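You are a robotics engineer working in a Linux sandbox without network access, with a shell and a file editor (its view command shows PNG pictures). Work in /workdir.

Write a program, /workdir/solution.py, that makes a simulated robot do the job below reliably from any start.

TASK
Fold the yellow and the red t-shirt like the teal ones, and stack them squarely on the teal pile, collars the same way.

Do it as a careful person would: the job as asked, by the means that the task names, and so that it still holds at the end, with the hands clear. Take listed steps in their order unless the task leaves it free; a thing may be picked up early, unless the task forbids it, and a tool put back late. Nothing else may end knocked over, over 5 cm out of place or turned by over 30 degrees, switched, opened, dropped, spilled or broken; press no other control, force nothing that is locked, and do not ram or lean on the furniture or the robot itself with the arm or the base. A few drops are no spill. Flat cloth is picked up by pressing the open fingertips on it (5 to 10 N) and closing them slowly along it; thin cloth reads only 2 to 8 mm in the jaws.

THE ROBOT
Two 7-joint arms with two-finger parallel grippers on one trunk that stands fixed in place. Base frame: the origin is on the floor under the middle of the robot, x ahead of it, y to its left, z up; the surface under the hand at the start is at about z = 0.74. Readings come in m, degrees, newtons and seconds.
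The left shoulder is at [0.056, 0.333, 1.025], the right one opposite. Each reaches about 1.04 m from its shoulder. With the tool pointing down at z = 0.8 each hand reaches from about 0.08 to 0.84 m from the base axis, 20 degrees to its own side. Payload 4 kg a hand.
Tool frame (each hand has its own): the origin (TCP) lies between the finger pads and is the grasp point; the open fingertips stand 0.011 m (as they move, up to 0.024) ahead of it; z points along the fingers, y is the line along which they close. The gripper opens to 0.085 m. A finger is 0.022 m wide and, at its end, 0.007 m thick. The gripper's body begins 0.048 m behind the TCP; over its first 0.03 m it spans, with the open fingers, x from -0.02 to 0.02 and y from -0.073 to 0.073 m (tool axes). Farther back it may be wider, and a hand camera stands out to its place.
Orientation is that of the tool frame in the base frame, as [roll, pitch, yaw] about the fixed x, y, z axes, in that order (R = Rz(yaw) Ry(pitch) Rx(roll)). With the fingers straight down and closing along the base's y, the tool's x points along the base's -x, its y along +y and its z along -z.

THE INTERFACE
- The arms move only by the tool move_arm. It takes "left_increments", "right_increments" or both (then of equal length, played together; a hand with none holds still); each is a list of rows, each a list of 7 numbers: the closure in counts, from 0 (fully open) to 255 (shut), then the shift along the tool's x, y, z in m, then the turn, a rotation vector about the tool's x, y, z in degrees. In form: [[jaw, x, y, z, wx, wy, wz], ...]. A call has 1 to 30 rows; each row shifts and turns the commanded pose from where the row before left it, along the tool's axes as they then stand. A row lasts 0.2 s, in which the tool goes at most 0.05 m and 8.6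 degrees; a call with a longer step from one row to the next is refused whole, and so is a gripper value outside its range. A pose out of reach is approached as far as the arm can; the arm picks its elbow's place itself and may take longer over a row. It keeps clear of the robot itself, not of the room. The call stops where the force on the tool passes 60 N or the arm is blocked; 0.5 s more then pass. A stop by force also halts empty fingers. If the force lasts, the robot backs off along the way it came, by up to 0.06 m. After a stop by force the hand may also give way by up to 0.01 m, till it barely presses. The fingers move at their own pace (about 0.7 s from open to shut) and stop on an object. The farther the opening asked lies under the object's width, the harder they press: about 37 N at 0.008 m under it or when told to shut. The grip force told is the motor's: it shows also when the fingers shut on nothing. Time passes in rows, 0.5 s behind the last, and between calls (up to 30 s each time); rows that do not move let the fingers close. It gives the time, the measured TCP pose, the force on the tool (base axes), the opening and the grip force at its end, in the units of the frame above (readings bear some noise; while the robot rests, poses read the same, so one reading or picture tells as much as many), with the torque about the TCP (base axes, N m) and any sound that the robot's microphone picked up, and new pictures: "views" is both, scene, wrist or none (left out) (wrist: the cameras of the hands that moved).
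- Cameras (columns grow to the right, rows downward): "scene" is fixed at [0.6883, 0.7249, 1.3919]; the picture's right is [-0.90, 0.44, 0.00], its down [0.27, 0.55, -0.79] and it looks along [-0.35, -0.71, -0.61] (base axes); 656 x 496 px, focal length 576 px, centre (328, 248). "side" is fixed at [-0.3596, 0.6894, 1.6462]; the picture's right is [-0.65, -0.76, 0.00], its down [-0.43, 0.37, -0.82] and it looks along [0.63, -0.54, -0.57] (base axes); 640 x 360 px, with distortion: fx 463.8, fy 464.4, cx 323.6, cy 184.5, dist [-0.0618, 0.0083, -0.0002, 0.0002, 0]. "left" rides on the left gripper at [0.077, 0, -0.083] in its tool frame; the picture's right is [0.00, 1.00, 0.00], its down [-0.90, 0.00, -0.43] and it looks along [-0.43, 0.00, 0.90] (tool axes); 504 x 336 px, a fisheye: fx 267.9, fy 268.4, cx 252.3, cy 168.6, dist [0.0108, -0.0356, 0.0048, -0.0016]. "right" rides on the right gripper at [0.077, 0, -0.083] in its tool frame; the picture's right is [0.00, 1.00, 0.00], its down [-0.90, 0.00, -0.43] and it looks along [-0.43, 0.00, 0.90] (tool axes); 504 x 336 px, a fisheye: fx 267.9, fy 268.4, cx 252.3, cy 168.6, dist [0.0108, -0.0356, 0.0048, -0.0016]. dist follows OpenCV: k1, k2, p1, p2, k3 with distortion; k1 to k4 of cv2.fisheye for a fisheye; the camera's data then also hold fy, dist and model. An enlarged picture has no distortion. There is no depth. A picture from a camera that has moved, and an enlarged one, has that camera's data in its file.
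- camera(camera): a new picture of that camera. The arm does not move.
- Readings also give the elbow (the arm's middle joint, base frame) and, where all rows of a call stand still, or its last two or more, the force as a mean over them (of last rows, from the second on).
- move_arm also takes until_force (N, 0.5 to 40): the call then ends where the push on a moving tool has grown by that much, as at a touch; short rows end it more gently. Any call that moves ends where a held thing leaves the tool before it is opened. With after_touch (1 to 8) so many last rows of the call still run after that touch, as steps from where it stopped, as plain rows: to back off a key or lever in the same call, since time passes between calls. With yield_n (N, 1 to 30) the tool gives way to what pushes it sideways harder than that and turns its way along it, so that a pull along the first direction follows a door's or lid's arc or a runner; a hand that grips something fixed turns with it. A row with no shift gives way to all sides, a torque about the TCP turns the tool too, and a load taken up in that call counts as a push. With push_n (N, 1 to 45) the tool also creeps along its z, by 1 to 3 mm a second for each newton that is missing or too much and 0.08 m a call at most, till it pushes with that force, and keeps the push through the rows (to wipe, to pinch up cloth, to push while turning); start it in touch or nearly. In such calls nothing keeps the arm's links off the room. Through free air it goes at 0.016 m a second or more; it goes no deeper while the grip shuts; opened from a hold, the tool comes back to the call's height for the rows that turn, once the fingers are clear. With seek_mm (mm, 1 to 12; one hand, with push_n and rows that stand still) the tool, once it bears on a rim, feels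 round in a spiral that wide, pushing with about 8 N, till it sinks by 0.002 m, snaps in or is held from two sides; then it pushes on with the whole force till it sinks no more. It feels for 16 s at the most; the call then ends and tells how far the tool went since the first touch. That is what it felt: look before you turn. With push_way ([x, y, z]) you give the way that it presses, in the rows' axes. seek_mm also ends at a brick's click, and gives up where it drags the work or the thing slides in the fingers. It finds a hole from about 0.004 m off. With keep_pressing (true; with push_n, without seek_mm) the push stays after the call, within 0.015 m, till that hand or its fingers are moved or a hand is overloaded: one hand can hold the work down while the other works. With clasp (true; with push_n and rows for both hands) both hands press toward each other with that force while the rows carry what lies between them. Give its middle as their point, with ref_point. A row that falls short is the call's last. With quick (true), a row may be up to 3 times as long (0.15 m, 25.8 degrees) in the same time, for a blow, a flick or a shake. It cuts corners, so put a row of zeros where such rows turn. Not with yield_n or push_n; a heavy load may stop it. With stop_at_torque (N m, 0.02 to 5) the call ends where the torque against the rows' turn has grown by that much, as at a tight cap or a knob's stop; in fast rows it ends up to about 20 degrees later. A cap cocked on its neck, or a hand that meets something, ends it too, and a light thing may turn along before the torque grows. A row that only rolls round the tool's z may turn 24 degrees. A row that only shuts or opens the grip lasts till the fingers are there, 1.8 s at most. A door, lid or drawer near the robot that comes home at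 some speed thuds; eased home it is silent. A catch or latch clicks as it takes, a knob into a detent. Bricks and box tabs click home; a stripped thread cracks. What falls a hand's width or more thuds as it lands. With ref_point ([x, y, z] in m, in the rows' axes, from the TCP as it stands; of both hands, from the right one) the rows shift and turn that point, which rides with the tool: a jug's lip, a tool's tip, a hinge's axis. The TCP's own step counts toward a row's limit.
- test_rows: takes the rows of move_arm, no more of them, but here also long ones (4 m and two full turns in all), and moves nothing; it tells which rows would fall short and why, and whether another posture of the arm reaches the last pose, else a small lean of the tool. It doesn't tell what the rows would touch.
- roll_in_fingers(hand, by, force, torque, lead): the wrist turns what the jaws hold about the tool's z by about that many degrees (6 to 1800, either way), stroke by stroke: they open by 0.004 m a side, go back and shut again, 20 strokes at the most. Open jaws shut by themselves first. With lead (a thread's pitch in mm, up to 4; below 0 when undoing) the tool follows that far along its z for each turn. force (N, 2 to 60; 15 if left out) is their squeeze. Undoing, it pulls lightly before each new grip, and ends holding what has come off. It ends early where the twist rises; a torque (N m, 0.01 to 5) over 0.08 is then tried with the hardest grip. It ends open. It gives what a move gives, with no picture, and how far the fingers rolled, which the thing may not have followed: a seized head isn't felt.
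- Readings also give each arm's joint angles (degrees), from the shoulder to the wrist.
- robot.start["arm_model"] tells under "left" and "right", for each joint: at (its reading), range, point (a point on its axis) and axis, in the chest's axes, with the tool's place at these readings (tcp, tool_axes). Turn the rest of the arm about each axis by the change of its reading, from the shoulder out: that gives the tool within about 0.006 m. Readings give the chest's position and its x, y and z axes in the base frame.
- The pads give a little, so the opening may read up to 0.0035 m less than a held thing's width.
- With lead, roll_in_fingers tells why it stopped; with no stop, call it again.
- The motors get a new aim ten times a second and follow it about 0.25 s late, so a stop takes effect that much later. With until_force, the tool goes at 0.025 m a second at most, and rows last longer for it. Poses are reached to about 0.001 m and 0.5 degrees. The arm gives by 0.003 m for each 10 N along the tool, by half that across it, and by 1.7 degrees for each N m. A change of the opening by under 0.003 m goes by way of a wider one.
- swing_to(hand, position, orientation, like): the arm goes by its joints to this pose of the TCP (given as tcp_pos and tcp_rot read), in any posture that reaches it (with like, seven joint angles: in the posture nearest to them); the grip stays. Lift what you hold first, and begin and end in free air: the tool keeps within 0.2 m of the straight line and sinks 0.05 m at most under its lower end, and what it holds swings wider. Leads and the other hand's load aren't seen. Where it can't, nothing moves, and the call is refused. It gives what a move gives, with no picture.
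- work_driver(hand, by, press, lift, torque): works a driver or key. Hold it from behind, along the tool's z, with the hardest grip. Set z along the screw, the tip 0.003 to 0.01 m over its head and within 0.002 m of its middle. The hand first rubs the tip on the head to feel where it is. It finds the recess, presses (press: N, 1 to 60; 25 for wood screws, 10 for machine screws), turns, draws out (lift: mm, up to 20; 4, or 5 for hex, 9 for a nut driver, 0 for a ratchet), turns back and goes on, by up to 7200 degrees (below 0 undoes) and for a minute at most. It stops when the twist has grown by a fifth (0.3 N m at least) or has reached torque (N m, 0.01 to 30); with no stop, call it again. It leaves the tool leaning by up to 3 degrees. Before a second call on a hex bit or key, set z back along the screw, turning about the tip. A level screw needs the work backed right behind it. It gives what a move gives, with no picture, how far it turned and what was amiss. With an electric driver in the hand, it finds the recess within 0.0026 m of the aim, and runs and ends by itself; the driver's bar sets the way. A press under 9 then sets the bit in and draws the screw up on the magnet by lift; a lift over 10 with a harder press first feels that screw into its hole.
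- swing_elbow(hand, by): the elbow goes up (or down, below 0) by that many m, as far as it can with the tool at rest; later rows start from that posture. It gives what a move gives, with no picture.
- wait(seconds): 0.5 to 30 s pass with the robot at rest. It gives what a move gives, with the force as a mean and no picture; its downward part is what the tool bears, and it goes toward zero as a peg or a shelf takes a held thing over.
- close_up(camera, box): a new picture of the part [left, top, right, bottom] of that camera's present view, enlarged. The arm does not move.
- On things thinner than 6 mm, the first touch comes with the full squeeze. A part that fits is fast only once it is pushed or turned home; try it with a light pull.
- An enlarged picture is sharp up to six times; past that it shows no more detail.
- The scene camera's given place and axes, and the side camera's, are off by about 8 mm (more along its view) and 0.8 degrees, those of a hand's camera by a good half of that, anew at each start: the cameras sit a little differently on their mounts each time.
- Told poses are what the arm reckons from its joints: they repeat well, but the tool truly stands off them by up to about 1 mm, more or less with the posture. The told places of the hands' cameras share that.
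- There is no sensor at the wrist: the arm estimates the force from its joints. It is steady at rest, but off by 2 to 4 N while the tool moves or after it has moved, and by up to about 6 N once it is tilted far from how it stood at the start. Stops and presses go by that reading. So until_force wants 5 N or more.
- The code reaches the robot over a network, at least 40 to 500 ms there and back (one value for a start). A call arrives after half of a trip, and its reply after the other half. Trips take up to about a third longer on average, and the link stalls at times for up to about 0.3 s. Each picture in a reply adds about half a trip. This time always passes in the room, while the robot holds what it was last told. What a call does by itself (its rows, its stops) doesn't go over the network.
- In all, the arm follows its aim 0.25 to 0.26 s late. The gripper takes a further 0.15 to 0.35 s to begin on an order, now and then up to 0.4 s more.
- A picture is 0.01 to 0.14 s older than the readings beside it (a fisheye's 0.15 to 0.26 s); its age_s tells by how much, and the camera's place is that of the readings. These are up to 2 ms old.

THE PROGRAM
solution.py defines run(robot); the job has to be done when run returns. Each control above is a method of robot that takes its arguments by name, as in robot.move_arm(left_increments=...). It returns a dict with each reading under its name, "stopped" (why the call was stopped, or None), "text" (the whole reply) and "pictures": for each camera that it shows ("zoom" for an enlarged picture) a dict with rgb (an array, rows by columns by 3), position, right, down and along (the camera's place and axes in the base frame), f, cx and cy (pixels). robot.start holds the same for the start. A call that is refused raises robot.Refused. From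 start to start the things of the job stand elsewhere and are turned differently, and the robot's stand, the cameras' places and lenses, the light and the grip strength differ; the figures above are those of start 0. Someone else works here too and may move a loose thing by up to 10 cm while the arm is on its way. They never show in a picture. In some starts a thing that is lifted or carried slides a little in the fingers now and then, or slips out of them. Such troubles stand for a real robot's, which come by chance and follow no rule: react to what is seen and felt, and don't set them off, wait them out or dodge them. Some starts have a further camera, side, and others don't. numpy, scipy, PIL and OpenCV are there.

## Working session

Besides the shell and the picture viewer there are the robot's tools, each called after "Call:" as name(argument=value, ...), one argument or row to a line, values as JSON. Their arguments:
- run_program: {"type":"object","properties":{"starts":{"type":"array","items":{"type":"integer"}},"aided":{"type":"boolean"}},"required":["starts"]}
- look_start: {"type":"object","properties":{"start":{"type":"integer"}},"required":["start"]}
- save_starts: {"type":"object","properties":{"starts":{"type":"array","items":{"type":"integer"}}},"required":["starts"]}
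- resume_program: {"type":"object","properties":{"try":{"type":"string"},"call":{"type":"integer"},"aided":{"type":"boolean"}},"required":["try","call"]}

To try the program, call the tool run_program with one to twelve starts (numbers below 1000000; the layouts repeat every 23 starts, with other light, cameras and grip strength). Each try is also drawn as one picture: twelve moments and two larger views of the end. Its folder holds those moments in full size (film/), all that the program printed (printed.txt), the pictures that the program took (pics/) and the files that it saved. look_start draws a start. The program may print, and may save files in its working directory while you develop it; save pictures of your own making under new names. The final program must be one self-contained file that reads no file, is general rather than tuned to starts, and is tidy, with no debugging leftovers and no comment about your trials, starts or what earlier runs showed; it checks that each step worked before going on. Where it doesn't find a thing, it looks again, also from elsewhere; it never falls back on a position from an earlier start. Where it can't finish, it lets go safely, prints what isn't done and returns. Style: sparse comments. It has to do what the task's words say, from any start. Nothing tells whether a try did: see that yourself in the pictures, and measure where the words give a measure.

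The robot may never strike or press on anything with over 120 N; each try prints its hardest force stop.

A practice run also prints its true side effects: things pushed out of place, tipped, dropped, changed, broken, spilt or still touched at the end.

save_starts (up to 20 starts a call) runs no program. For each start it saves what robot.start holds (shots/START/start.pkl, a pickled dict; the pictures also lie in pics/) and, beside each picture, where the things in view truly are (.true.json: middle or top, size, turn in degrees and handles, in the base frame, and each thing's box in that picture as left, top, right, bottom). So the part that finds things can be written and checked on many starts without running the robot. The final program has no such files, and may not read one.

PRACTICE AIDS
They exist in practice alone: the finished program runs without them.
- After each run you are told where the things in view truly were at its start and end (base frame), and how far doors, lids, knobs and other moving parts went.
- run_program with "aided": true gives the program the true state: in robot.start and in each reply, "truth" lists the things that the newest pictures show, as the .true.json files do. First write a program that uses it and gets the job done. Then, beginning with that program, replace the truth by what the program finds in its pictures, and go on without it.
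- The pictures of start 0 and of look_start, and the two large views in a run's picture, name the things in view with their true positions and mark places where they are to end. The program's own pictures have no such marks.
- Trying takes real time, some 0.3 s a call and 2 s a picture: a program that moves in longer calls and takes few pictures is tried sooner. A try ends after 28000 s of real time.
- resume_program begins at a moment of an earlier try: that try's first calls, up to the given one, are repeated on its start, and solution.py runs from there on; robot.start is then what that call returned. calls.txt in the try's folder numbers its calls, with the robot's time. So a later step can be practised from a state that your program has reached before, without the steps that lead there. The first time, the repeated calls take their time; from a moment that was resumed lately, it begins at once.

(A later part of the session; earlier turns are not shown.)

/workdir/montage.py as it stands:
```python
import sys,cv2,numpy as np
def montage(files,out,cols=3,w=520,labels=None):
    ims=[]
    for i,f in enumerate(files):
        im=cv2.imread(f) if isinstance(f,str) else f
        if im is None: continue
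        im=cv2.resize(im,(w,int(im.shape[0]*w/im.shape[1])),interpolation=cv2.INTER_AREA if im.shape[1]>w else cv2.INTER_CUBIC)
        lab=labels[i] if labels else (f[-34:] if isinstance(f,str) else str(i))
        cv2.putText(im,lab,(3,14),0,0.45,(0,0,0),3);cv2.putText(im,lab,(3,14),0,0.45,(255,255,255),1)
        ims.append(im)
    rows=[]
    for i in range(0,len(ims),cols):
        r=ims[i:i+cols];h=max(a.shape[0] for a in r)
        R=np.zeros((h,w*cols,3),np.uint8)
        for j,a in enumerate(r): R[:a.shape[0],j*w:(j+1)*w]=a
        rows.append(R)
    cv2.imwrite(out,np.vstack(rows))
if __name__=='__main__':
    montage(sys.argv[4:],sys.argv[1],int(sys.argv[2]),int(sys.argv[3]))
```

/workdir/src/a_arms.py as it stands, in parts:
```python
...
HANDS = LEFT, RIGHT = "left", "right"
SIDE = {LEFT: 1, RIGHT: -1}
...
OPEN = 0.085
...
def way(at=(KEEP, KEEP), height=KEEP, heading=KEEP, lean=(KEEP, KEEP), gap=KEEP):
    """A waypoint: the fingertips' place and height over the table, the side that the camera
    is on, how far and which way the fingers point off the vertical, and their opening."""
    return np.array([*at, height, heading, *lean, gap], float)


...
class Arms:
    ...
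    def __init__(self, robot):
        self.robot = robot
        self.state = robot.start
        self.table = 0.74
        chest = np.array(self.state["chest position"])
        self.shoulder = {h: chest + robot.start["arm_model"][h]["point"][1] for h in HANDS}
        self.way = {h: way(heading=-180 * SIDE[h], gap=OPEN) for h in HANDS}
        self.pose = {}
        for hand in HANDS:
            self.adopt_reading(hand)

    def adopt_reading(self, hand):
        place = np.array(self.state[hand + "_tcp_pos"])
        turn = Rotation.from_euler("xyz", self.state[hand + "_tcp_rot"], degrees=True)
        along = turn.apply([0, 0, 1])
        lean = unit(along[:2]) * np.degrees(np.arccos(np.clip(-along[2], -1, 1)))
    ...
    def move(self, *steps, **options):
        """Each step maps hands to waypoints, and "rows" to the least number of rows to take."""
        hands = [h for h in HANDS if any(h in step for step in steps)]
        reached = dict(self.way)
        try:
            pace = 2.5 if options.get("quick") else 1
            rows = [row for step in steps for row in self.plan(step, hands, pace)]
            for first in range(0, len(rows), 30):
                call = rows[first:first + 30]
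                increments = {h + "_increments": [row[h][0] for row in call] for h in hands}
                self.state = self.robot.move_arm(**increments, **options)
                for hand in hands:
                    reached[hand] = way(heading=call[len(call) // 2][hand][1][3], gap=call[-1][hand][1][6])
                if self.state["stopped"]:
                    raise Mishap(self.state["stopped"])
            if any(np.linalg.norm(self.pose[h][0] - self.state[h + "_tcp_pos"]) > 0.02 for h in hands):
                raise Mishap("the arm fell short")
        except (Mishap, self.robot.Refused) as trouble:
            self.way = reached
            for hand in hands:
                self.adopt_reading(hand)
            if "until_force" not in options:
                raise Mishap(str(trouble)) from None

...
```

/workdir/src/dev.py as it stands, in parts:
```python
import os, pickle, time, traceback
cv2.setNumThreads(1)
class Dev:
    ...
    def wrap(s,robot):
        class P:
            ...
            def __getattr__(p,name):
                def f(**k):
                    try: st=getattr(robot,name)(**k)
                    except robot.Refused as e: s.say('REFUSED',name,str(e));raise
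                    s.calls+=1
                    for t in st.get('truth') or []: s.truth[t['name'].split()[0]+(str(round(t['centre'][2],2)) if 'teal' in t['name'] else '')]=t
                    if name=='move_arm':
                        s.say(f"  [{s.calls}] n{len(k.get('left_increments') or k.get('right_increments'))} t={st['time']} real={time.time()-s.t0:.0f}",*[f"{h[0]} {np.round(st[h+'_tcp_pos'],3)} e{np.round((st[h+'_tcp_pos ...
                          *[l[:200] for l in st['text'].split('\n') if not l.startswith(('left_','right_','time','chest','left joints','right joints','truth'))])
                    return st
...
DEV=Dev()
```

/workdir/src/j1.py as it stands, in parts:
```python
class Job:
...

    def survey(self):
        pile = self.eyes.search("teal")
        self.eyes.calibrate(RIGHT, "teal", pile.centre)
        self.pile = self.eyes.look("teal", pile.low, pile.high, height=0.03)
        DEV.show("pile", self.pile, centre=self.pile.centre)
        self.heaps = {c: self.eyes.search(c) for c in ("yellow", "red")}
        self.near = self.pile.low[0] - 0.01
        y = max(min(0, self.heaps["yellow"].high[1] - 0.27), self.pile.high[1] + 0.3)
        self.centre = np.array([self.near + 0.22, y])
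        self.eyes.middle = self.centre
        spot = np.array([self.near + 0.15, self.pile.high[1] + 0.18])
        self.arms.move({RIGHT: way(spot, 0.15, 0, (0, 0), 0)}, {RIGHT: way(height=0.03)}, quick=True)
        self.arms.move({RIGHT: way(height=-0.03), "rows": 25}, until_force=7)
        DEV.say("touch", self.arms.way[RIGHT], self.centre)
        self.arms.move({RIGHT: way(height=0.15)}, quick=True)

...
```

```bash
cd /workdir; cat runs/018_start25/log.txt; for s in 24 30 38; do echo; grep -v '^  \[' runs/018_start$s/log.txt | tail -14; done
```

```text
  [1] n10 t=3.6 real=4 l [0.42  0.449 1.051] e[0 0 0] w85.1 F[ 0 -1  0] r [ 0.423 -0.201  1.234] e[0 1 0] w85.1 F[-2  0 -4]
  [3] n5 t=7.2 real=7 l [0.42  0.449 1.051] e[0 0 0] w85.1 F[-2 -2  0] r [ 0.471 -0.516  1.175] e[0 0 0] w85.1 F[-2  0 -1]
  [5] n10 t=11.8 real=11 l [0.42  0.449 1.051] e[0 0 0] w85.1 F[-2  0  1] r [ 0.494 -0.45   1.175] e[0 0 1] w85.1 F[ 0  0 -4]
calib right [0.002, 0.0]
  [7] n7 t=14.9 real=13 l [0.42  0.448 1.051] e[0 0 0] w85.1 F[-1  0  0] r [ 0.407 -0.483  1.234] e[-1  0  0] w85.1 F[ 0  0 -2]
SHOW v01_pile call 8 area 0.038 {'centre': array([ 0.48043158, -0.48388685])}
  [9] n4 t=17.4 real=16 l [0.42  0.449 1.051] e[0 0 0] w85.1 F[-1  0  1] r [ 0.423 -0.201  1.235] e[-1  0  0] w85.1 F[-1 -1 -2]
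  [11] n2 t=19.1 real=17 l [0.42  0.448 1.051] e[0 0 0] w85.1 F[0 0 1] r [ 0.422 -0.202  1.234] e[-1  0  0] w85.1 F[-2 -1 -2]
  [13] n4 t=21.4 real=19 r [ 0.511 -0.211  0.795] e[0 0 1] w0.0 F[-1  0 -3]
  [14] n25 t=25.4 real=22 r [ 0.511 -0.211  0.764] e[ 0 -1 30] w0.0 F[-1 -1 -2] stopped in row 16 (right hand): the force on the tool changed by as much as was asked; the commanded pose now lies on the row's line, as far along as the tool got
touch [0.511, -0.211, -0.0, 0.1, 0.1, 0.0, 0.0] [0.581, 0.0]
  [15] n2 t=26.6 real=22 r [ 0.511 -0.21   0.914] e[0 1 0] w0.0 F[-1 -1 -1]
  [16] n4 t=28.3 real=24 l [0.555 0.256 1.235] e[-1 -1  1] w85.1 F[-2  1 -1] r [ 0.42  -0.449  1.064] e[0 1 0] w0.0 F[-1  0 -1]
SHOW v02_heap call 17 area 0.035 {}
  [18] n5 t=30.8 real=27 l [0.634 0.243 0.803] e[ 1 -1  2] w85.1 F[0 0 0] r [ 0.42  -0.45   1.064] e[0 1 0] w0.0 F[-1 -1 -1]
  [19] n10 t=33.8 real=44 l [0.636 0.243 0.765] e[ 2 -1 11] w86.1 F[-2  1  3] stopped in row 10 (left hand): the force on the tool changed by as much as was asked; the commanded pose now lies on the row's line, as far along as the tool got
  [20] n15 t=37.6 real=70 l [0.581 0.    0.881] e[ 0  0 -1] w85.1 F[-2  1 -1]
  [21] n9 t=41.1 real=72 l [0.6   0.03  1.183] e[ 3  0 -1] w85.1 F[ 1  1 -1] r [ 0.42  -0.449  1.064] e[0 1 0] w0.0 F[-1 -1 -2]
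  [23] n10 t=45.7 real=76 l [ 0.563 -0.029  1.183] e[ 3 -1 -2] w85.1 F[0 1 1] r [ 0.42  -0.449  1.064] e[0 1 0] w0.0 F[ 0 -1 -2]
calib left [-0.0, 0.004]
  [25] n6 t=49.7 real=79 l [0.42  0.449 1.052] e[ 0 -1  1] w85.1 F[ 0 -2  0] r [3.960e-01 1.000e-03 1.234e+00] e[0 1 0] w85.1 F[-2 -2 -4]
SHOW v03_heap call 26 area 0.038 {}
  [27] n6 t=52.8 real=83 l [0.607 0.133 0.79 ] e[-1  0 -1] w48.0 F[ 0 -1 -1] r [ 0.619 -0.123  0.791] e[-1  0  0] w48.3 F[-2 -1 -2]
  [28] n10 t=55.6 real=98 l [0.61  0.112 0.768] e[0 0 4] w4.0 F[1 2 8] r [ 0.62  -0.102  0.768] e[1 0 4] w4.0 F[-2 -3  6]
  [29] n11 t=58.8 real=114 l [0.502 0.101 1.214] e[ 3 -2 -1] w3.5 F[-2  0  0] r [ 0.498 -0.102  1.215] e[-1  0  0] w4.0 F[ 0 -1 -3]
  [30] n4 t=61.6 real=129 l [0.501 0.14  1.214] e[   1 -150    0] w4.0 F[ 0 -3  0] r [ 0.499 -0.142  1.214] e[ -1 148   0] w4.0 F[-3  2 -4] stopped in row 2 (right hand): the force on the tool changed by as much as was asked; the commanded pose now lies on the row's line, as far along as the tool got
span 0.275
  [31] n17 t=66.1 real=161 l [0.854 0.144 0.776] e[1 4 2] w4.0 F[ 0 -4 -2] r [ 0.851 -0.142  0.775] e[-2 -2  1] w4.0 F[-2  0 -2]
  [32] n6 t=69.2 real=174 l [0.864 0.146 0.875] e[ 1  6 -1] w44.8 F[ 1 -1 -2] r [ 0.861 -0.144  0.876] e[-1 -5 -1] w45.1 F[-2 -2 -4]
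  [33] n7 t=72.8 real=179 l [0.42  0.452 1.065] e[0 2 3] w44.8 F[-1 -2 -1] r [ 3.960e-01 -1.000e-03  1.234e+00] e[ 0 -1  0] w85.1 F[-2  0 -4]
SHOW v04_lay call 34 area 0.119 {}
  [36] n6 t=77.5 real=183 l [0.497 0.066 0.79 ] e[ 2  5 -1] w48.0 F[-2  2  0] r [ 0.593 -0.172  0.791] e[-2 -4  0] w48.3 F[ 0 -2 -3]
  [37] n10 t=80.3 real=193 l [0.517 0.057 0.766] e[1 5 2] w2.9 F[-3  0  6] r [ 0.608 -0.157  0.766] e[-2 -5  2] w3.2 F[-3 -4  4]
  [38] n12 t=84.5 real=209 l [0.769 0.126 1.213] e[ 1  2 -1] w2.9 F[ 0  0 -2] r [ 0.81  -0.097  1.213] e[ 0 -2  0] w3.2 F[-2  1 -3]
  [39] n4 t=87.9 real=224 l [0.758 0.175 1.214] e[  25 -124   -1] w2.9 F[ 2 -3 -1] r [ 0.82  -0.147  1.213] e[-27 123  -2] w2.4 F[-3  1 -3] stopped in row 2 (left hand): the force on the tool changed by as much as was asked; the commanded pose now lies on the row's line, as far along as the tool got
span 0.316
  [40] n17 t=92.5 real=243 l [0.42  0.098 0.771] e[ 2  3 -1] w2.9 F[ 1 -3  0] r [ 0.482 -0.216  0.774] e[-2 -2  2] w2.4 F[-1  3 -4]
  [41] n6 t=95.3 real=254 l [0.41  0.094 0.87 ] e[ 2  2 -2] w44.8 F[ 0  0 -1] r [ 0.473 -0.218  0.873] e[-1 -1  1] w45.1 F[-1  0 -3]
  [42] n5 t=97.9 real=256 l [0.419 0.452 1.062] e[-1  2  0] w44.8 F[1 2 0] r [0.397 0.002 1.234] e[1 2 0] w85.1 F[-2  0 -4]
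SHOW v05_lay call 43 area 0.141 {}

    self.survey()
    ~~~~~~~~~~~^^
  File "solution.py", line 385, in survey
    pile = self.eyes.search("teal")
  File "solution.py", line 333, in search
    self.hover(hand, self.middle + [forward, 0.2 * SIDE[hand]])
    ~~~~~~~~~~^^^^^^^^^^^^^^^^^^^^^^^^^^^^^^^^^^^^^^^^^^^^^^^^^
  File "solution.py", line 324, in hover
    self.arms.move(steps, {"rows": 1}, quick=True)
    ~~~~~~~~~~~~~~^^^^^^^^^^^^^^^^^^^^^^^^^^^^^^^^
  File "solution.py", line 158, in move
    raise Mishap(str(trouble)) from None
<run_path>.Mishap: the arm fell short


    self.survey()
    ~~~~~~~~~~~^^
  File "solution.py", line 385, in survey
    pile = self.eyes.search("teal")
  File "solution.py", line 333, in search
    self.hover(hand, self.middle + [forward, 0.2 * SIDE[hand]])
    ~~~~~~~~~~^^^^^^^^^^^^^^^^^^^^^^^^^^^^^^^^^^^^^^^^^^^^^^^^^
  File "solution.py", line 324, in hover
    self.arms.move(steps, {"rows": 1}, quick=True)
    ~~~~~~~~~~~~~~^^^^^^^^^^^^^^^^^^^^^^^^^^^^^^^^
  File "solution.py", line 158, in move
    raise Mishap(str(trouble)) from None
<run_path>.Mishap: the arm fell short


    self.survey()
    ~~~~~~~~~~~^^
  File "solution.py", line 385, in survey
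    pile = self.eyes.search("teal")
  File "solution.py", line 333, in search
    self.hover(hand, self.middle + [forward, 0.2 * SIDE[hand]])
    ~~~~~~~~~~^^^^^^^^^^^^^^^^^^^^^^^^^^^^^^^^^^^^^^^^^^^^^^^^^
  File "solution.py", line 324, in hover
    self.arms.move(steps, {"rows": 1}, quick=True)
    ~~~~~~~~~~~~~~^^^^^^^^^^^^^^^^^^^^^^^^^^^^^^^^
  File "solution.py", line 158, in move
    raise Mishap(str(trouble)) from None
<run_path>.Mishap: the arm fell short
```

```bash
cd /workdir && for s in 24 30 38; do head -1 runs/018_start$s/log.txt; done; python3 -c "
import pickle
for i in range(23):
    s=pickle.load(open(f'shots/{i}/start.pkl','rb'));print(i,s['left_tcp_pos'],s['left_joint angles'][::2],s['right_tcp_pos'],s['right_joint angles'][::2])"; python3 montage.py tmp/m.png 4 480 runs/018_start25/v*.jpg $(ls runs/018_start25/pics/*zoom.png | tail -3)
```

```text
  [1] n10 t=2.1 real=2 l [0.484 0.417 1.017] e[  64 -138  -34] w85.1 F[0 0 2] r [ 0.514 -0.11   1.121] e[  21  -14 -113] w85.1 F[ 0  0 -1] left hand out of reach, approached as far as the arm can: row 4 (row 4: joint 6, 7 at its end (1 is at the shoulder); short by 0.014 m and 11.0 degrees)
  [1] n10 t=2.5 real=3 l [0.463 0.486 1.024] e[  43 -134  -27] w85.3 F[-1  0 -1] r [ 0.389 -0.035  1.164] e[-12  -5 -70] w85.3 F[0 0 0] left hand out of reach, approached as far as the arm can: row 5 (row 5: joint 6, 7 at its end (1 is at the shoulder); short by 0.027 m and 20.0 degrees)
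  [1] n10 t=2.4 real=2 l [0.4   0.061 1.05 ] e[-20 -76  -1] w85.2 F[0 0 0] r [ 0.428 -0.556  1.143] e[ 43 -43 -92] w85.2 F[ 1 -1  1] right hand out of reach, approached as far as the arm can: row 5 (row 5: joint 6, 7 at its end (1 is at the shoulder); short by 0.024 m and 19.0 degrees)
0 [0.4433, 0.3149, 1.0763] [-49.9, -86.1, 31.9, 144.1] [0.455, -0.064, 1.0895] [23.4, -17.0, 6.8, 140.7]
1 [0.4317, 0.3305, 1.1019] [-54.3, -81.3, 24.6, 153.6] [0.4351, -0.149, 1.0865] [-3.5, -41.5, 12.4, 142.4]
2 [0.4243, 0.1771, 1.0666] [1.5, -27.1, 6.4, 150.9] [0.5166, -0.168, 1.0378] [-7.4, -47.1, 22.9, 141.9]
3 [0.4372, 0.3235, 1.0624] [124.4, 77.4, 41.4, 133.2] [0.4404, -0.1319, 1.1045] [5.5, -31.8, 9.7, 143.7]
4 [0.4573, 0.2942, 1.0295] [-40.6, -68.6, 26.1, 148.5] [0.4542, -0.0699, 1.0592] [19.9, -21.3, 8.7, 139.3]
5 [0.4367, 0.3232, 1.0649] [-51.8, -96.3, 39.4, 136.2] [0.5262, -0.1358, 1.0216] [2.2, -36.0, 18.6, 143.0]
6 [0.498, 0.3055, 1.0403] [-33.0, -57.6, 23.9, 154.6] [0.4425, -0.1244, 1.0717] [1.6, -39.3, 13.4, 139.5]
7 [0.4484, 0.3067, 1.0424] [-46.7, -78.9, 30.3, 145.1] [0.5289, -0.1247, 1.008] [3.9, -35.3, 19.1, 141.9]
8 [0.5101, 0.3649, 1.0235] [29.5, 52.2, -20.6, -155.7] [0.375, -0.0291, 1.0498] [39.7, -5.4, 1.7, 134.9]
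9 [0.511, 0.3638, 1.0392] [35.9, 65.6, -26.9, -150.2] [0.5178, -0.1644, 1.0046] [-4.6, -41.2, 21.0, 142.9]
10 [0.4821, 0.2504, 1.0224] [-17.0, -39.8, 14.8, 155.4] [0.4517, -0.0856, 1.0356] [14.2, -27.0, 10.9, 138.7]
11 [0.4811, 0.3647, 1.0017] [23.6, 39.3, -13.4, -161.5] [0.3747, -0.0328, 1.0643] [40.9, -3.2, 1.0, 136.0]
12 [0.4235, 0.1785, 1.0635] [-9.0, -41.5, 10.7, 146.7] [0.4471, -0.1074, 1.0962] [13.3, -25.0, 8.5, 142.7]
13 [0.4206, 0.3446, 1.0656] [115.8, 81.1, 34.5, 143.1] [0.5254, -0.1392, 1.0182] [-0.1, -39.8, 20.8, 141.6]
14 [0.4729, 0.2681, 1.061] [-28.2, -54.1, 18.7, 153.5] [0.4426, -0.1243, 1.1043] [6.3, -32.5, 10.3, 142.5]
15 [0.3752, -0.0209, 1.0795] [47.0, -1.5, 0.5, 131.6] [0.5511, -0.5077, 1.0069] [6.5, 49.6, -26.9, -139.2]
16 [0.4906, 0.2337, 1.0446] [-7.5, -29.2, 10.4, 157.8] [0.5279, -0.1294, 1.0172] [3.4, -35.2, 18.5, 142.6]
17 [0.4545, 0.2988, 1.1016] [-43.5, -76.4, 26.2, 148.9] [0.4221, -0.1817, 1.085] [-12.5, -46.0, 11.4, 146.2]
18 [0.5372, 0.3633, 1.0092] [30.9, 59.2, -28.1, -150.9] [0.5284, -0.126, 0.9998] [4.0, -34.4, 18.7, 141.9]
19 [0.5168, 0.3543, 0.9966] [-42.6, -72.8, 39.4, 148.5] [0.4471, -0.1079, 1.0587] [7.3, -33.6, 12.3, 139.2]
20 [0.4521, 0.084, 1.0449] [17.7, -21.9, 8.7, 140.3] [0.4654, -0.4136, 1.0544] [34.4, 67.7, -21.4, -145.3]
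21 [0.4637, 0.283, 1.0597] [-37.1, -66.3, 23.8, 149.8] [0.4451, -0.1147, 1.0541] [5.8, -34.4, 12.4, 139.6]
22 [0.4956, 0.2225, 1.0241] [-7.6, -31.8, 12.6, 154.7] [0.5014, -0.2116, 1.0521] [-16.1, -50.7, 21.7, 146.2]
```

View /workdir/tmp/m.png

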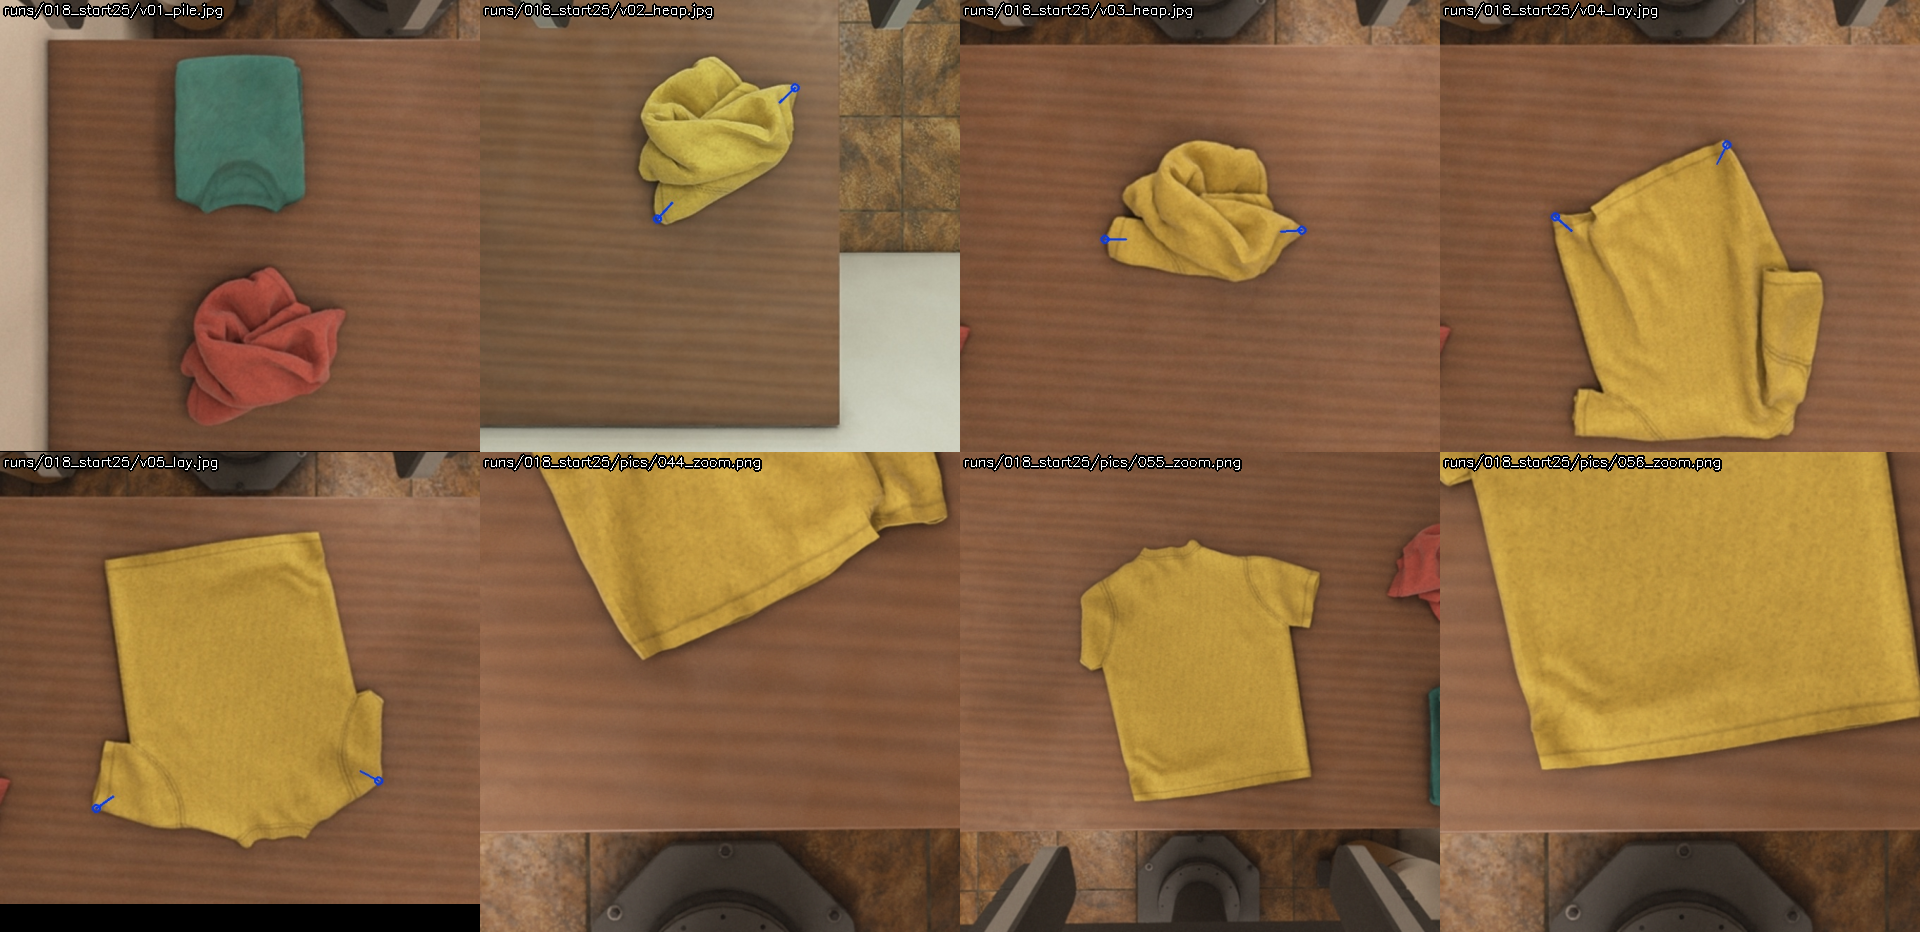

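```bash
cd /workdir && ls src
python3 - <<'EOF'
import pickle,numpy as np
from scipy.spatial.transform import Rotation as R
s=pickle.load(open('shots/14/start.pkl','rb'))
def fk(m,q):
    P=np.array(m['point']+[m['tcp']]);A=np.array(m['axis']);T=np.array(m['tool_axes'])
    for i in range(7):
        r=R.from_rotvec(A[i]*(q[i]-m['at'][i]),degrees=True)
        P[i+1:]=P[i]+r.apply(P[i+1:]-P[i]);A[i+1:]=r.apply(A[i+1:]) if i<6 else A[i+1:];T=r.apply(T)
    return P+[0,0,1.025],T
for h in ('left','right'):
    for q in ([0,20,0,80,0,80,0],[20,20,0,80,0,80,0],[0,20,20,80,0,80,0],[0,20,0,80,0,80,20]):
        P,T=fk(s['arm_model'][h],q);print(h,q,P[3].round(3),P[-1].round(3),T[0].round(2),T[2].round(2))
for i in (3,13,5,8): print(pickle.load(open(f'shots/{i}/start.pkl','rb'))['left_joint angles'])
EOF
```

```text
a_arms.py
b_eyes.py
dev.py
j1.py
left [0, 20, 0, 80, 0, 80, 0] [0.204 0.335 1.42 ] [0.514 0.329 1.056] [ 1. -0.  0.] [ 0.  0. -1.]
left [20, 20, 0, 80, 0, 80, 0] [0.197 0.286 1.42 ] [0.486 0.174 1.056] [ 0.94 -0.34  0.  ] [ 0.  0. -1.]
left [0, 20, 20, 80, 0, 80, 0] [0.206 0.336 1.42 ] [0.494 0.472 1.063] [0.95 0.32 0.02] [-0.02  0.12 -0.99]
left [0, 20, 0, 80, 0, 80, 20] [0.204 0.335 1.42 ] [0.514 0.329 1.056] [ 0.94 -0.34  0.  ] [ 0.  0. -1.]
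right [0, 20, 0, 80, 0, 80, 0] [ 0.204 -0.335  1.42 ] [ 0.514 -0.329  1.056] [ 1. -0.  0.] [ 0. -0. -1.]
right [20, 20, 0, 80, 0, 80, 0] [ 0.197 -0.286  1.42 ] [ 0.486 -0.174  1.056] [0.94 0.34 0.  ] [ 0.  0. -1.]
right [0, 20, 20, 80, 0, 80, 0] [ 0.206 -0.336  1.42 ] [ 0.494 -0.472  1.063] [ 0.95 -0.32  0.02] [-0.02 -0.12 -0.99]
right [0, 20, 0, 80, 0, 80, 20] [ 0.204 -0.335  1.42 ] [ 0.514 -0.329  1.056] [0.94 0.34 0.  ] [ 0. -0. -1.]
[124.4, -42.4, 77.4, 94.5, 41.4, 95.0, 133.2]
[115.8, -34.8, 81.1, 96.6, 34.5, 89.6, 143.1]
[-51.8, 39.7, -96.3, 91.1, 39.4, 93.1, 136.2]
[29.5, 25.8, 52.2, 86.4, -20.6, 77.8, -155.7]
```

```bash
cd /workdir && python3 - <<'EOF'
s=open('src/a_arms.py').read()
s=s.replace('''        self.way = {h: way(heading=-180 * SIDE[h], gap=OPEN) for h in HANDS}
        self.pose = {}
        for hand in HANDS:
            self.adopt_reading(hand)

    def adopt_reading(self, hand):
        place = np.array(self.state[hand + "_tcp_pos"])
        turn = Rotation.from_euler("xyz", self.state[hand + "_tcp_rot"], degrees=True)
''','''        self.way = {h: way(heading=0, gap=OPEN) for h in HANDS}
        self.pose = {}
        for hand in HANDS:
            self.adopt_reading(hand)

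    def unwind(self):
        """Brings the arms before their shoulders, with the rolling joints mid-range."""
        waiting = list(HANDS)
        for forward, hand in itertools.product((0.4, 0.32, 0.46), HANDS):
            if hand not in waiting:
                continue
            try:
                self.state = self.robot.swing_to(
                    hand=hand, position=(self.shoulder[hand] + [forward, 0, 0.08]).tolist(),
                    orientation=[180, 0, 0], like=[0, 15, 0, 80, 0, 85, 0])
            except self.robot.Refused:
                continue
            waiting.remove(hand)
            self.way[hand][3] = 0
            self.adopt_reading(hand)

    def reading(self, hand):
        return (np.array(self.state[hand + "_tcp_pos"]),
                Rotation.from_euler("xyz", self.state[hand + "_tcp_rot"], degrees=True))

    def adopt_reading(self, hand):
        place, turn = self.reading(hand)
''')
s=s.replace('''        reached = dict(self.way)
        try:''','''        reached = dict(self.way)
        for hand in hands:
            if self.way[hand][2] > 0.1 and self.way[hand][6] > 0:
                self.pose[hand] = self.reading(hand)
        try:''')
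open('src/a_arms.py','w').write(s)
s=open('src/j1.py').read()
s=s.replace('''    def survey(self):
''','''    def survey(self):
        self.arms.unwind()
''')
open('src/j1.py','w').write(s)
s=open('src/dev.py').read()
s=s.replace("cv2.setNumThreads(1)","cv2.setNumThreads(1);np.set_printoptions(suppress=True,precision=3,linewidth=200)")
s=s.replace(""" F{np.round(st[h+'_contact_force']).astype(int)}\"""",""" F{np.round(st[h+'_contact_force']).astype(int)} q{np.round(st[h+'_joint angles']).astype(int)}\"""")
open('src/dev.py','w').write(s)
EOF
cat src/a_arms.py src/dev.py src/b_eyes.py src/j1.py > solution.py
```

```text
(no output)
```

Call:
run_program(
  starts=[23,24,26,28,30,31,33,36,38,41,42,43],
  aided=true,
)

```text
start 23: the program ran to its end; ended at 113 s after 48 calls; force stops 0; side effects: none; picture: runs/019_start23/film.png
truly, at the start (base frame, m): yellow t-shirt middle [0.498, 0.366, 0.766], its own corners (two of the hem, then the upper outer ends) [[0.517, 0.364, 0.741], [0.468, 0.41, 0.741], [0.437, 0.438, 0.745], [0.582, 0.314, 0.741]], the middle of its top edge [0.465, 0.476, 0.741], 24% lying open; red t-shirt middle [0.628, -0.416, 0.766], its own corners (two of the hem, then the upper outer ends) [[0.647, -0.416, 0.741], [0.597, -0.373, 0.741], [0.564, -0.345, 0.745], [0.714, -0.465, 0.741]], the middle of its top edge [0.591, -0.307, 0.741], 24% lying open; folded teal t-shirt middle [0.335, -0.385, 0.771], turned -89.0 degrees; folded teal t-shirt middle [0.345, -0.381, 0.75], turned -91.0 degrees
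truly, at the end (base frame, m): yellow t-shirt middle [0.494, -0.02, 0.745], its own corners (two of the hem, then the upper outer ends) [[0.313, -0.198, 0.748], [0.255, 0.071, 0.757], [0.539, 0.164, 0.741], [0.589, -0.181, 0.741]], the middle of its top edge [0.694, 0.014, 0.744], 88% lying open; red t-shirt middle [0.628, -0.416, 0.766], its own corners (two of the hem, then the upper outer ends) [[0.647, -0.416, 0.741], [0.597, -0.373, 0.741], [0.564, -0.345, 0.745], [0.714, -0.465, 0.741]], the middle of its top edge [0.591, -0.307, 0.741], 24% lying open

start 24: the program ran to its end; ended at 103 s after 46 calls; force stops 0; side effects: none; picture: runs/019_start24/film.png
truly, at the start (base frame, m): yellow t-shirt middle [0.526, 0.305, 0.766], its own corners (two of the hem, then the upper outer ends) [[0.541, 0.293, 0.741], [0.525, 0.358, 0.741], [0.515, 0.399, 0.745], [0.568, 0.215, 0.741]], the middle of its top edge [0.559, 0.415, 0.741], 24% lying open; red t-shirt middle [0.749, -0.368, 0.766], its own corners (two of the hem, then the upper outer ends) [[0.766, -0.359, 0.741], [0.7, -0.347, 0.741], [0.658, -0.34, 0.745], [0.848, -0.365, 0.741]], the middle of its top edge [0.661, -0.293, 0.741], 24% lying open; folded teal t-shirt middle [0.435, -0.385, 0.771], turned -89.0 degrees; folded teal t-shirt middle [0.445, -0.38, 0.75], turned -91.0 degrees
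truly, at the end (base frame, m): yellow t-shirt middle [0.526, 0.305, 0.765], its own corners (two of the hem, then the upper outer ends) [[0.541, 0.293, 0.741], [0.525, 0.358, 0.741], [0.515, 0.399, 0.745], [0.568, 0.215, 0.741]], the middle of its top edge [0.559, 0.415, 0.741], 24% lying open; red t-shirt middle [0.598, -0.009, 0.745], its own corners (two of the hem, then the upper outer ends) [[0.42, -0.187, 0.76], [0.352, 0.084, 0.751], [0.628, 0.172, 0.741], [0.72, -0.182, 0.741]], the middle of its top edge [0.796, 0.037, 0.742], 90% lying open

start 26: the program ran to its end; ended at 104 s after 46 calls; force stops 0; side effects: none; picture: runs/019_start26/film.png
truly, at the start (base frame, m): yellow t-shirt middle [0.482, 0.319, 0.766], its own corners (two of the hem, then the upper outer ends) [[0.497, 0.307, 0.741], [0.481, 0.372, 0.741], [0.471, 0.413, 0.745], [0.525, 0.229, 0.741]], the middle of its top edge [0.515, 0.429, 0.741], 24% lying open; red t-shirt middle [0.756, -0.397, 0.766], its own corners (two of the hem, then the upper outer ends) [[0.775, -0.398, 0.741], [0.725, -0.354, 0.741], [0.693, -0.326, 0.745], [0.841, -0.447, 0.741]], the middle of its top edge [0.72, -0.288, 0.741], 24% lying open; folded teal t-shirt middle [0.435, -0.385, 0.771], turned -89.0 degrees; folded teal t-shirt middle [0.445, -0.381, 0.75], turned -91.0 degrees
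truly, at the end (base frame, m): yellow t-shirt middle [0.593, -0.01, 0.745], its own corners (two of the hem, then the upper outer ends) [[0.416, -0.193, 0.751], [0.352, 0.089, 0.751], [0.694, 0.176, 0.763], [0.703, -0.143, 0.741]], the middle of its top edge [0.789, 0.026, 0.742], 87% lying open; red t-shirt middle [0.756, -0.397, 0.766], its own corners (two of the hem, then the upper outer ends) [[0.775, -0.398, 0.741], [0.725, -0.354, 0.741], [0.693, -0.326, 0.745], [0.841, -0.447, 0.741]], the middle of its top edge [0.72, -0.288, 0.741], 24% lying open

start 28: the program ran to its end; ended at 96 s after 38 calls; force stops 0; side effects: none; picture: runs/019_start28/film.png
truly, at the start (base frame, m): yellow t-shirt middle [0.535, 0.3, 0.766], its own corners (two of the hem, then the upper outer ends) [[0.552, 0.293, 0.741], [0.52, 0.351, 0.741], [0.498, 0.388, 0.745], [0.599, 0.225, 0.741]], the middle of its top edge [0.537, 0.415, 0.741], 24% lying open; red t-shirt middle [0.747, -0.413, 0.766], its own corners (two of the hem, then the upper outer ends) [[0.765, -0.409, 0.741], [0.706, -0.378, 0.741], [0.669, -0.359, 0.745], [0.842, -0.44, 0.741]], the middle of its top edge [0.686, -0.315, 0.741], 24% lying open; folded teal t-shirt middle [0.435, -0.385, 0.771], turned -89.0 degrees; folded teal t-shirt middle [0.445, -0.38, 0.75], turned -91.0 degrees
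truly, at the end (base frame, m): yellow t-shirt middle [0.679, 0.022, 0.749], its own corners (two of the hem, then the upper outer ends) [[0.55, -0.138, 0.742], [0.429, 0.058, 0.752], [0.631, 0.211, 0.752], [0.806, -0.132, 0.741]], the middle of its top edge [0.834, 0.122, 0.742], 72% lying open; red t-shirt middle [0.747, -0.413, 0.766], its own corners (two of the hem, then the upper outer ends) [[0.765, -0.409, 0.741], [0.706, -0.378, 0.741], [0.669, -0.359, 0.745], [0.842, -0.44, 0.741]], the middle of its top edge [0.686, -0.315, 0.741], 24% lying open; folded teal t-shirt middle [0.435, -0.385, 0.771], turned -89.0 degrees; folded teal t-shirt middle [0.445, -0.38, 0.75], turned -91.0 degrees

start 30: the program ran to its end; ended at 106 s after 46 calls; force stops 0; side effects: none; picture: runs/019_start30/film.png
truly, at the start (base frame, m): yellow t-shirt middle [0.394, 0.291, 0.766], its own corners (two of the hem, then the upper outer ends) [[0.413, 0.287, 0.741], [0.371, 0.339, 0.741], [0.344, 0.372, 0.745], [0.47, 0.228, 0.741]], the middle of its top edge [0.378, 0.405, 0.741], 24% lying open; red t-shirt middle [0.64, -0.368, 0.766], its own corners (two of the hem, then the upper outer ends) [[0.658, -0.362, 0.741], [0.595, -0.34, 0.741], [0.555, -0.327, 0.745], [0.738, -0.381, 0.741]], the middle of its top edge [0.565, -0.281, 0.741], 24% lying open; folded teal t-shirt middle [0.335, -0.385, 0.771], turned -89.0 degrees
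truly, at the end (base frame, m): yellow t-shirt middle [0.394, 0.291, 0.766], its own corners (two of the hem, then the upper outer ends) [[0.413, 0.287, 0.741], [0.371, 0.339, 0.741], [0.344, 0.372, 0.745], [0.47, 0.228, 0.741]], the middle of its top edge [0.378, 0.405, 0.741], 24% lying open; red t-shirt middle [0.5, -0.006, 0.744], its own corners (two of the hem, then the upper outer ends) [[0.317, -0.188, 0.749], [0.273, 0.074, 0.761], [0.573, 0.227, 0.743], [0.613, -0.161, 0.741]], the middle of its top edge [0.698, 0.032, 0.743], 91% lying open

start 31: the program ran to its end; ended at 92 s after 38 calls; force stops 0; side effects: none; picture: runs/019_start31/film.png
truly, at the start (base frame, m): yellow t-shirt middle [0.464, 0.407, 0.766], its own corners (two of the hem, then the upper outer ends) [[0.483, 0.406, 0.741], [0.432, 0.449, 0.741], [0.399, 0.475, 0.745], [0.551, 0.36, 0.741]], the middle of its top edge [0.424, 0.514, 0.741], 24% lying open; red t-shirt middle [0.694, -0.265, 0.766], its own corners (two of the hem, then the upper outer ends) [[0.713, -0.262, 0.741], [0.656, -0.227, 0.741], [0.619, -0.206, 0.745], [0.787, -0.298, 0.741]], the middle of its top edge [0.64, -0.163, 0.741], 24% lying open; folded teal t-shirt middle [0.385, -0.335, 0.771], turned -89.0 degrees; folded teal t-shirt middle [0.395, -0.33, 0.75], turned -91.0 degrees
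truly, at the end (base frame, m): yellow t-shirt middle [0.625, 0.073, 0.748], its own corners (two of the hem, then the upper outer ends) [[0.545, -0.086, 0.741], [0.369, 0.126, 0.75], [0.588, 0.256, 0.752], [0.755, -0.075, 0.741]], the middle of its top edge [0.798, 0.17, 0.745], 75% lying open; red t-shirt middle [0.694, -0.265, 0.766], its own corners (two of the hem, then the upper outer ends) [[0.713, -0.262, 0.741], [0.656, -0.227, 0.741], [0.619, -0.206, 0.745], [0.787, -0.298, 0.741]], the middle of its top edge [0.64, -0.163, 0.741], 24% lying open; folded teal t-shirt middle [0.385, -0.335, 0.771], turned -89.0 degrees; folded teal t-shirt middle [0.395, -0.33, 0.75], turned -91.0 degrees

start 33: the program ran to its end; ended at 112 s after 46 calls; force stops 0; side effects: none; picture: runs/019_start33/film.png
truly, at the start (base frame, m): yellow t-shirt middle [0.609, 0.334, 0.766], its own corners (two of the hem, then the upper outer ends) [[0.628, 0.33, 0.741], [0.586, 0.382, 0.741], [0.56, 0.415, 0.745], [0.685, 0.27, 0.741]], the middle of its top edge [0.593, 0.448, 0.741], 24% lying open; red t-shirt middle [0.746, -0.377, 0.766], its own corners (two of the hem, then the upper outer ends) [[0.765, -0.374, 0.741], [0.707, -0.342, 0.741], [0.669, -0.322, 0.745], [0.841, -0.406, 0.741]], the middle of its top edge [0.687, -0.278, 0.741], 24% lying open; folded teal t-shirt middle [0.435, -0.385, 0.771], turned -89.0 degrees; folded teal t-shirt middle [0.445, -0.381, 0.75], turned -91.0 degrees
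truly, at the end (base frame, m): yellow t-shirt middle [0.609, 0.334, 0.766], its own corners (two of the hem, then the upper outer ends) [[0.628, 0.33, 0.741], [0.586, 0.382, 0.741], [0.56, 0.415, 0.745], [0.685, 0.27, 0.741]], the middle of its top edge [0.593, 0.448, 0.741], 24% lying open; red t-shirt middle [0.6, -0.026, 0.746], its own corners (two of the hem, then the upper outer ends) [[0.403, -0.147, 0.757], [0.362, 0.048, 0.751], [0.642, 0.132, 0.741], [0.663, -0.125, 0.741]], the middle of its top edge [0.798, 0.017, 0.742], 80% lying open

start 36: the program ran to its end; ended at 110 s after 46 calls; force stops 0; side effects: none; picture: runs/019_start36/film.png
truly, at the start (base frame, m): yellow t-shirt middle [0.515, 0.29, 0.766], its own corners (two of the hem, then the upper outer ends) [[0.534, 0.29, 0.741], [0.483, 0.333, 0.741], [0.451, 0.36, 0.745], [0.602, 0.242, 0.741]], the middle of its top edge [0.477, 0.399, 0.741], 24% lying open; red t-shirt middle [0.628, -0.321, 0.766], its own corners (two of the hem, then the upper outer ends) [[0.647, -0.322, 0.741], [0.599, -0.276, 0.741], [0.568, -0.247, 0.745], [0.712, -0.374, 0.741]], the middle of its top edge [0.597, -0.21, 0.741], 24% lying open; folded teal t-shirt middle [0.335, -0.385, 0.771], turned -89.0 degrees; folded teal t-shirt middle [0.345, -0.381, 0.75], turned -91.0 degrees
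truly, at the end (base frame, m): yellow t-shirt middle [0.515, 0.29, 0.766], its own corners (two of the hem, then the upper outer ends) [[0.534, 0.29, 0.741], [0.483, 0.333, 0.741], [0.451, 0.36, 0.745], [0.602, 0.242, 0.741]], the middle of its top edge [0.477, 0.399, 0.741], 24% lying open; red t-shirt middle [0.492, -0.001, 0.745], its own corners (two of the hem, then the upper outer ends) [[0.315, -0.199, 0.742], [0.247, 0.091, 0.752], [0.529, 0.158, 0.741], [0.617, -0.183, 0.741]], the middle of its top edge [0.686, 0.045, 0.747], 90% lying open

start 38: the program ran to its end; ended at 40 s after 18 calls; force stops 0; side effects: none; picture: runs/019_start38/film.png
truly, at the start (base frame, m): yellow t-shirt middle [0.492, -0.038, 0.766], its own corners (two of the hem, then the upper outer ends) [[0.509, -0.048, 0.741], [0.485, 0.015, 0.741], [0.469, 0.054, 0.745], [0.545, -0.121, 0.741]], the middle of its top edge [0.511, 0.075, 0.741], 24% lying open; red t-shirt middle [0.71, -0.703, 0.766], its own corners (two of the hem, then the upper outer ends) [[0.727, -0.694, 0.741], [0.661, -0.68, 0.741], [0.62, -0.672, 0.745], [0.809, -0.704, 0.741]], the middle of its top edge [0.625, -0.625, 0.741], 24% lying open; folded teal t-shirt middle [0.385, -0.735, 0.771], turned -89.0 degrees; folded teal t-shirt middle [0.395, -0.731, 0.75], turned -91.0 degrees
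truly, at the end (base frame, m): yellow t-shirt middle [0.492, -0.038, 0.766], its own corners (two of the hem, then the upper outer ends) [[0.509, -0.048, 0.741], [0.485, 0.015, 0.741], [0.469, 0.054, 0.745], [0.545, -0.121, 0.741]], the middle of its top edge [0.511, 0.075, 0.741], 24% lying open; red t-shirt middle [0.71, -0.703, 0.766], its own corners (two of the hem, then the upper outer ends) [[0.727, -0.694, 0.741], [0.661, -0.68, 0.741], [0.62, -0.672, 0.745], [0.809, -0.704, 0.741]], the middle of its top edge [0.625, -0.625, 0.741], 24% lying open; folded teal t-shirt middle [0.385, -0.735, 0.771], turned -89.0 degrees; folded teal t-shirt middle [0.395, -0.731, 0.75], turned -91.0 degrees

start 41: the program ran to its end; ended at 99 s after 38 calls; force stops 0; side effects: none; picture: runs/019_start41/film.png
truly, at the start (base frame, m): yellow t-shirt middle [0.662, 0.359, 0.766], its own corners (two of the hem, then the upper outer ends) [[0.68, 0.357, 0.741], [0.631, 0.403, 0.741], [0.6, 0.431, 0.745], [0.746, 0.307, 0.741]], the middle of its top edge [0.628, 0.469, 0.741], 24% lying open; red t-shirt middle [0.806, -0.37, 0.766], its own corners (two of the hem, then the upper outer ends) [[0.824, -0.368, 0.741], [0.768, -0.332, 0.741], [0.733, -0.309, 0.745], [0.898, -0.406, 0.741]], the middle of its top edge [0.754, -0.267, 0.741], 24% lying open; folded teal t-shirt middle [0.485, -0.335, 0.771], turned -89.0 degrees; folded teal t-shirt middle [0.495, -0.331, 0.75], turned -91.0 degrees
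truly, at the end (base frame, m): yellow t-shirt middle [0.73, 0.064, 0.748], its own corners (two of the hem, then the upper outer ends) [[0.585, -0.057, 0.755], [0.508, 0.07, 0.751], [0.686, 0.254, 0.746], [0.858, -0.089, 0.741]], the middle of its top edge [0.881, 0.156, 0.742], 72% lying open; red t-shirt middle [0.806, -0.37, 0.766], its own corners (two of the hem, then the upper outer ends) [[0.824, -0.368, 0.741], [0.768, -0.332, 0.741], [0.733, -0.309, 0.745], [0.898, -0.406, 0.741]], the middle of its top edge [0.754, -0.267, 0.741], 24% lying open; folded teal t-shirt middle [0.485, -0.335, 0.771], turned -89.0 degrees; folded teal t-shirt middle [0.495, -0.331, 0.75], turned -91.0 degrees

start 42: the program ran to its end; ended at 45 s after 20 calls; force stops 0; side effects: tee red is still touched; picture: runs/019_start42/film.png
truly, at the start (base frame, m): yellow t-shirt middle [0.625, 0.384, 0.766], its own corners (two of the hem, then the upper outer ends) [[0.641, 0.373, 0.741], [0.621, 0.437, 0.741], [0.608, 0.477, 0.745], [0.672, 0.297, 0.741]], the middle of its top edge [0.652, 0.496, 0.741], 24% lying open; red t-shirt middle [0.815, -0.297, 0.766], its own corners (two of the hem, then the upper outer ends) [[0.832, -0.289, 0.741], [0.767, -0.273, 0.741], [0.726, -0.264, 0.745], [0.913, -0.3, 0.741]], the middle of its top edge [0.732, -0.217, 0.741], 24% lying open; folded teal t-shirt middle [0.485, -0.334, 0.771], turned -89.0 degrees; folded teal t-shirt middle [0.495, -0.33, 0.75], turned -91.0 degrees
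truly, at the end (base frame, m): yellow t-shirt middle [0.625, 0.384, 0.766], its own corners (two of the hem, then the upper outer ends) [[0.641, 0.373, 0.741], [0.621, 0.437, 0.741], [0.608, 0.477, 0.745], [0.672, 0.297, 0.741]], the middle of its top edge [0.652, 0.496, 0.741], 24% lying open; red t-shirt middle [0.814, -0.294, 0.761], its own corners (two of the hem, then the upper outer ends) [[0.841, -0.278, 0.741], [0.763, -0.272, 0.741], [0.721, -0.263, 0.746], [0.915, -0.3, 0.741]], the middle of its top edge [0.731, -0.216, 0.741], 25% lying open; folded teal t-shirt middle [0.495, -0.33, 0.75], turned -91.0 degrees; folded teal t-shirt middle [0.485, -0.334, 0.771], turned -89.0 degrees

start 43: the program ran to its end; ended at 110 s after 46 calls; force stops 0; side effects: none; picture: runs/019_start43/film.png
truly, at the start (base frame, m): yellow t-shirt middle [0.564, 0.045, 0.766], its own corners (two of the hem, then the upper outer ends) [[0.579, 0.033, 0.741], [0.562, 0.098, 0.741], [0.551, 0.139, 0.745], [0.607, -0.044, 0.741]], the middle of its top edge [0.595, 0.155, 0.741], 24% lying open; red t-shirt middle [0.675, -0.637, 0.766], its own corners (two of the hem, then the upper outer ends) [[0.693, -0.633, 0.741], [0.634, -0.602, 0.741], [0.597, -0.583, 0.745], [0.77, -0.664, 0.741]], the middle of its top edge [0.614, -0.539, 0.741], 24% lying open; folded teal t-shirt middle [0.385, -0.635, 0.771], turned -89.0 degrees; folded teal t-shirt middle [0.395, -0.63, 0.75], turned -91.0 degrees
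truly, at the end (base frame, m): yellow t-shirt middle [0.546, -0.113, 0.746], its own corners (two of the hem, then the upper outer ends) [[0.364, -0.297, 0.745], [0.31, -0.025, 0.745], [0.584, 0.042, 0.741], [0.674, -0.278, 0.741]], the middle of its top edge [0.741, -0.064, 0.743], 87% lying open; red t-shirt middle [0.675, -0.637, 0.766], its own corners (two of the hem, then the upper outer ends) [[0.693, -0.633, 0.741], [0.634, -0.602, 0.741], [0.597, -0.583, 0.745], [0.77, -0.664, 0.741]], the middle of its top edge [0.614, -0.539, 0.741], 24% lying open
```

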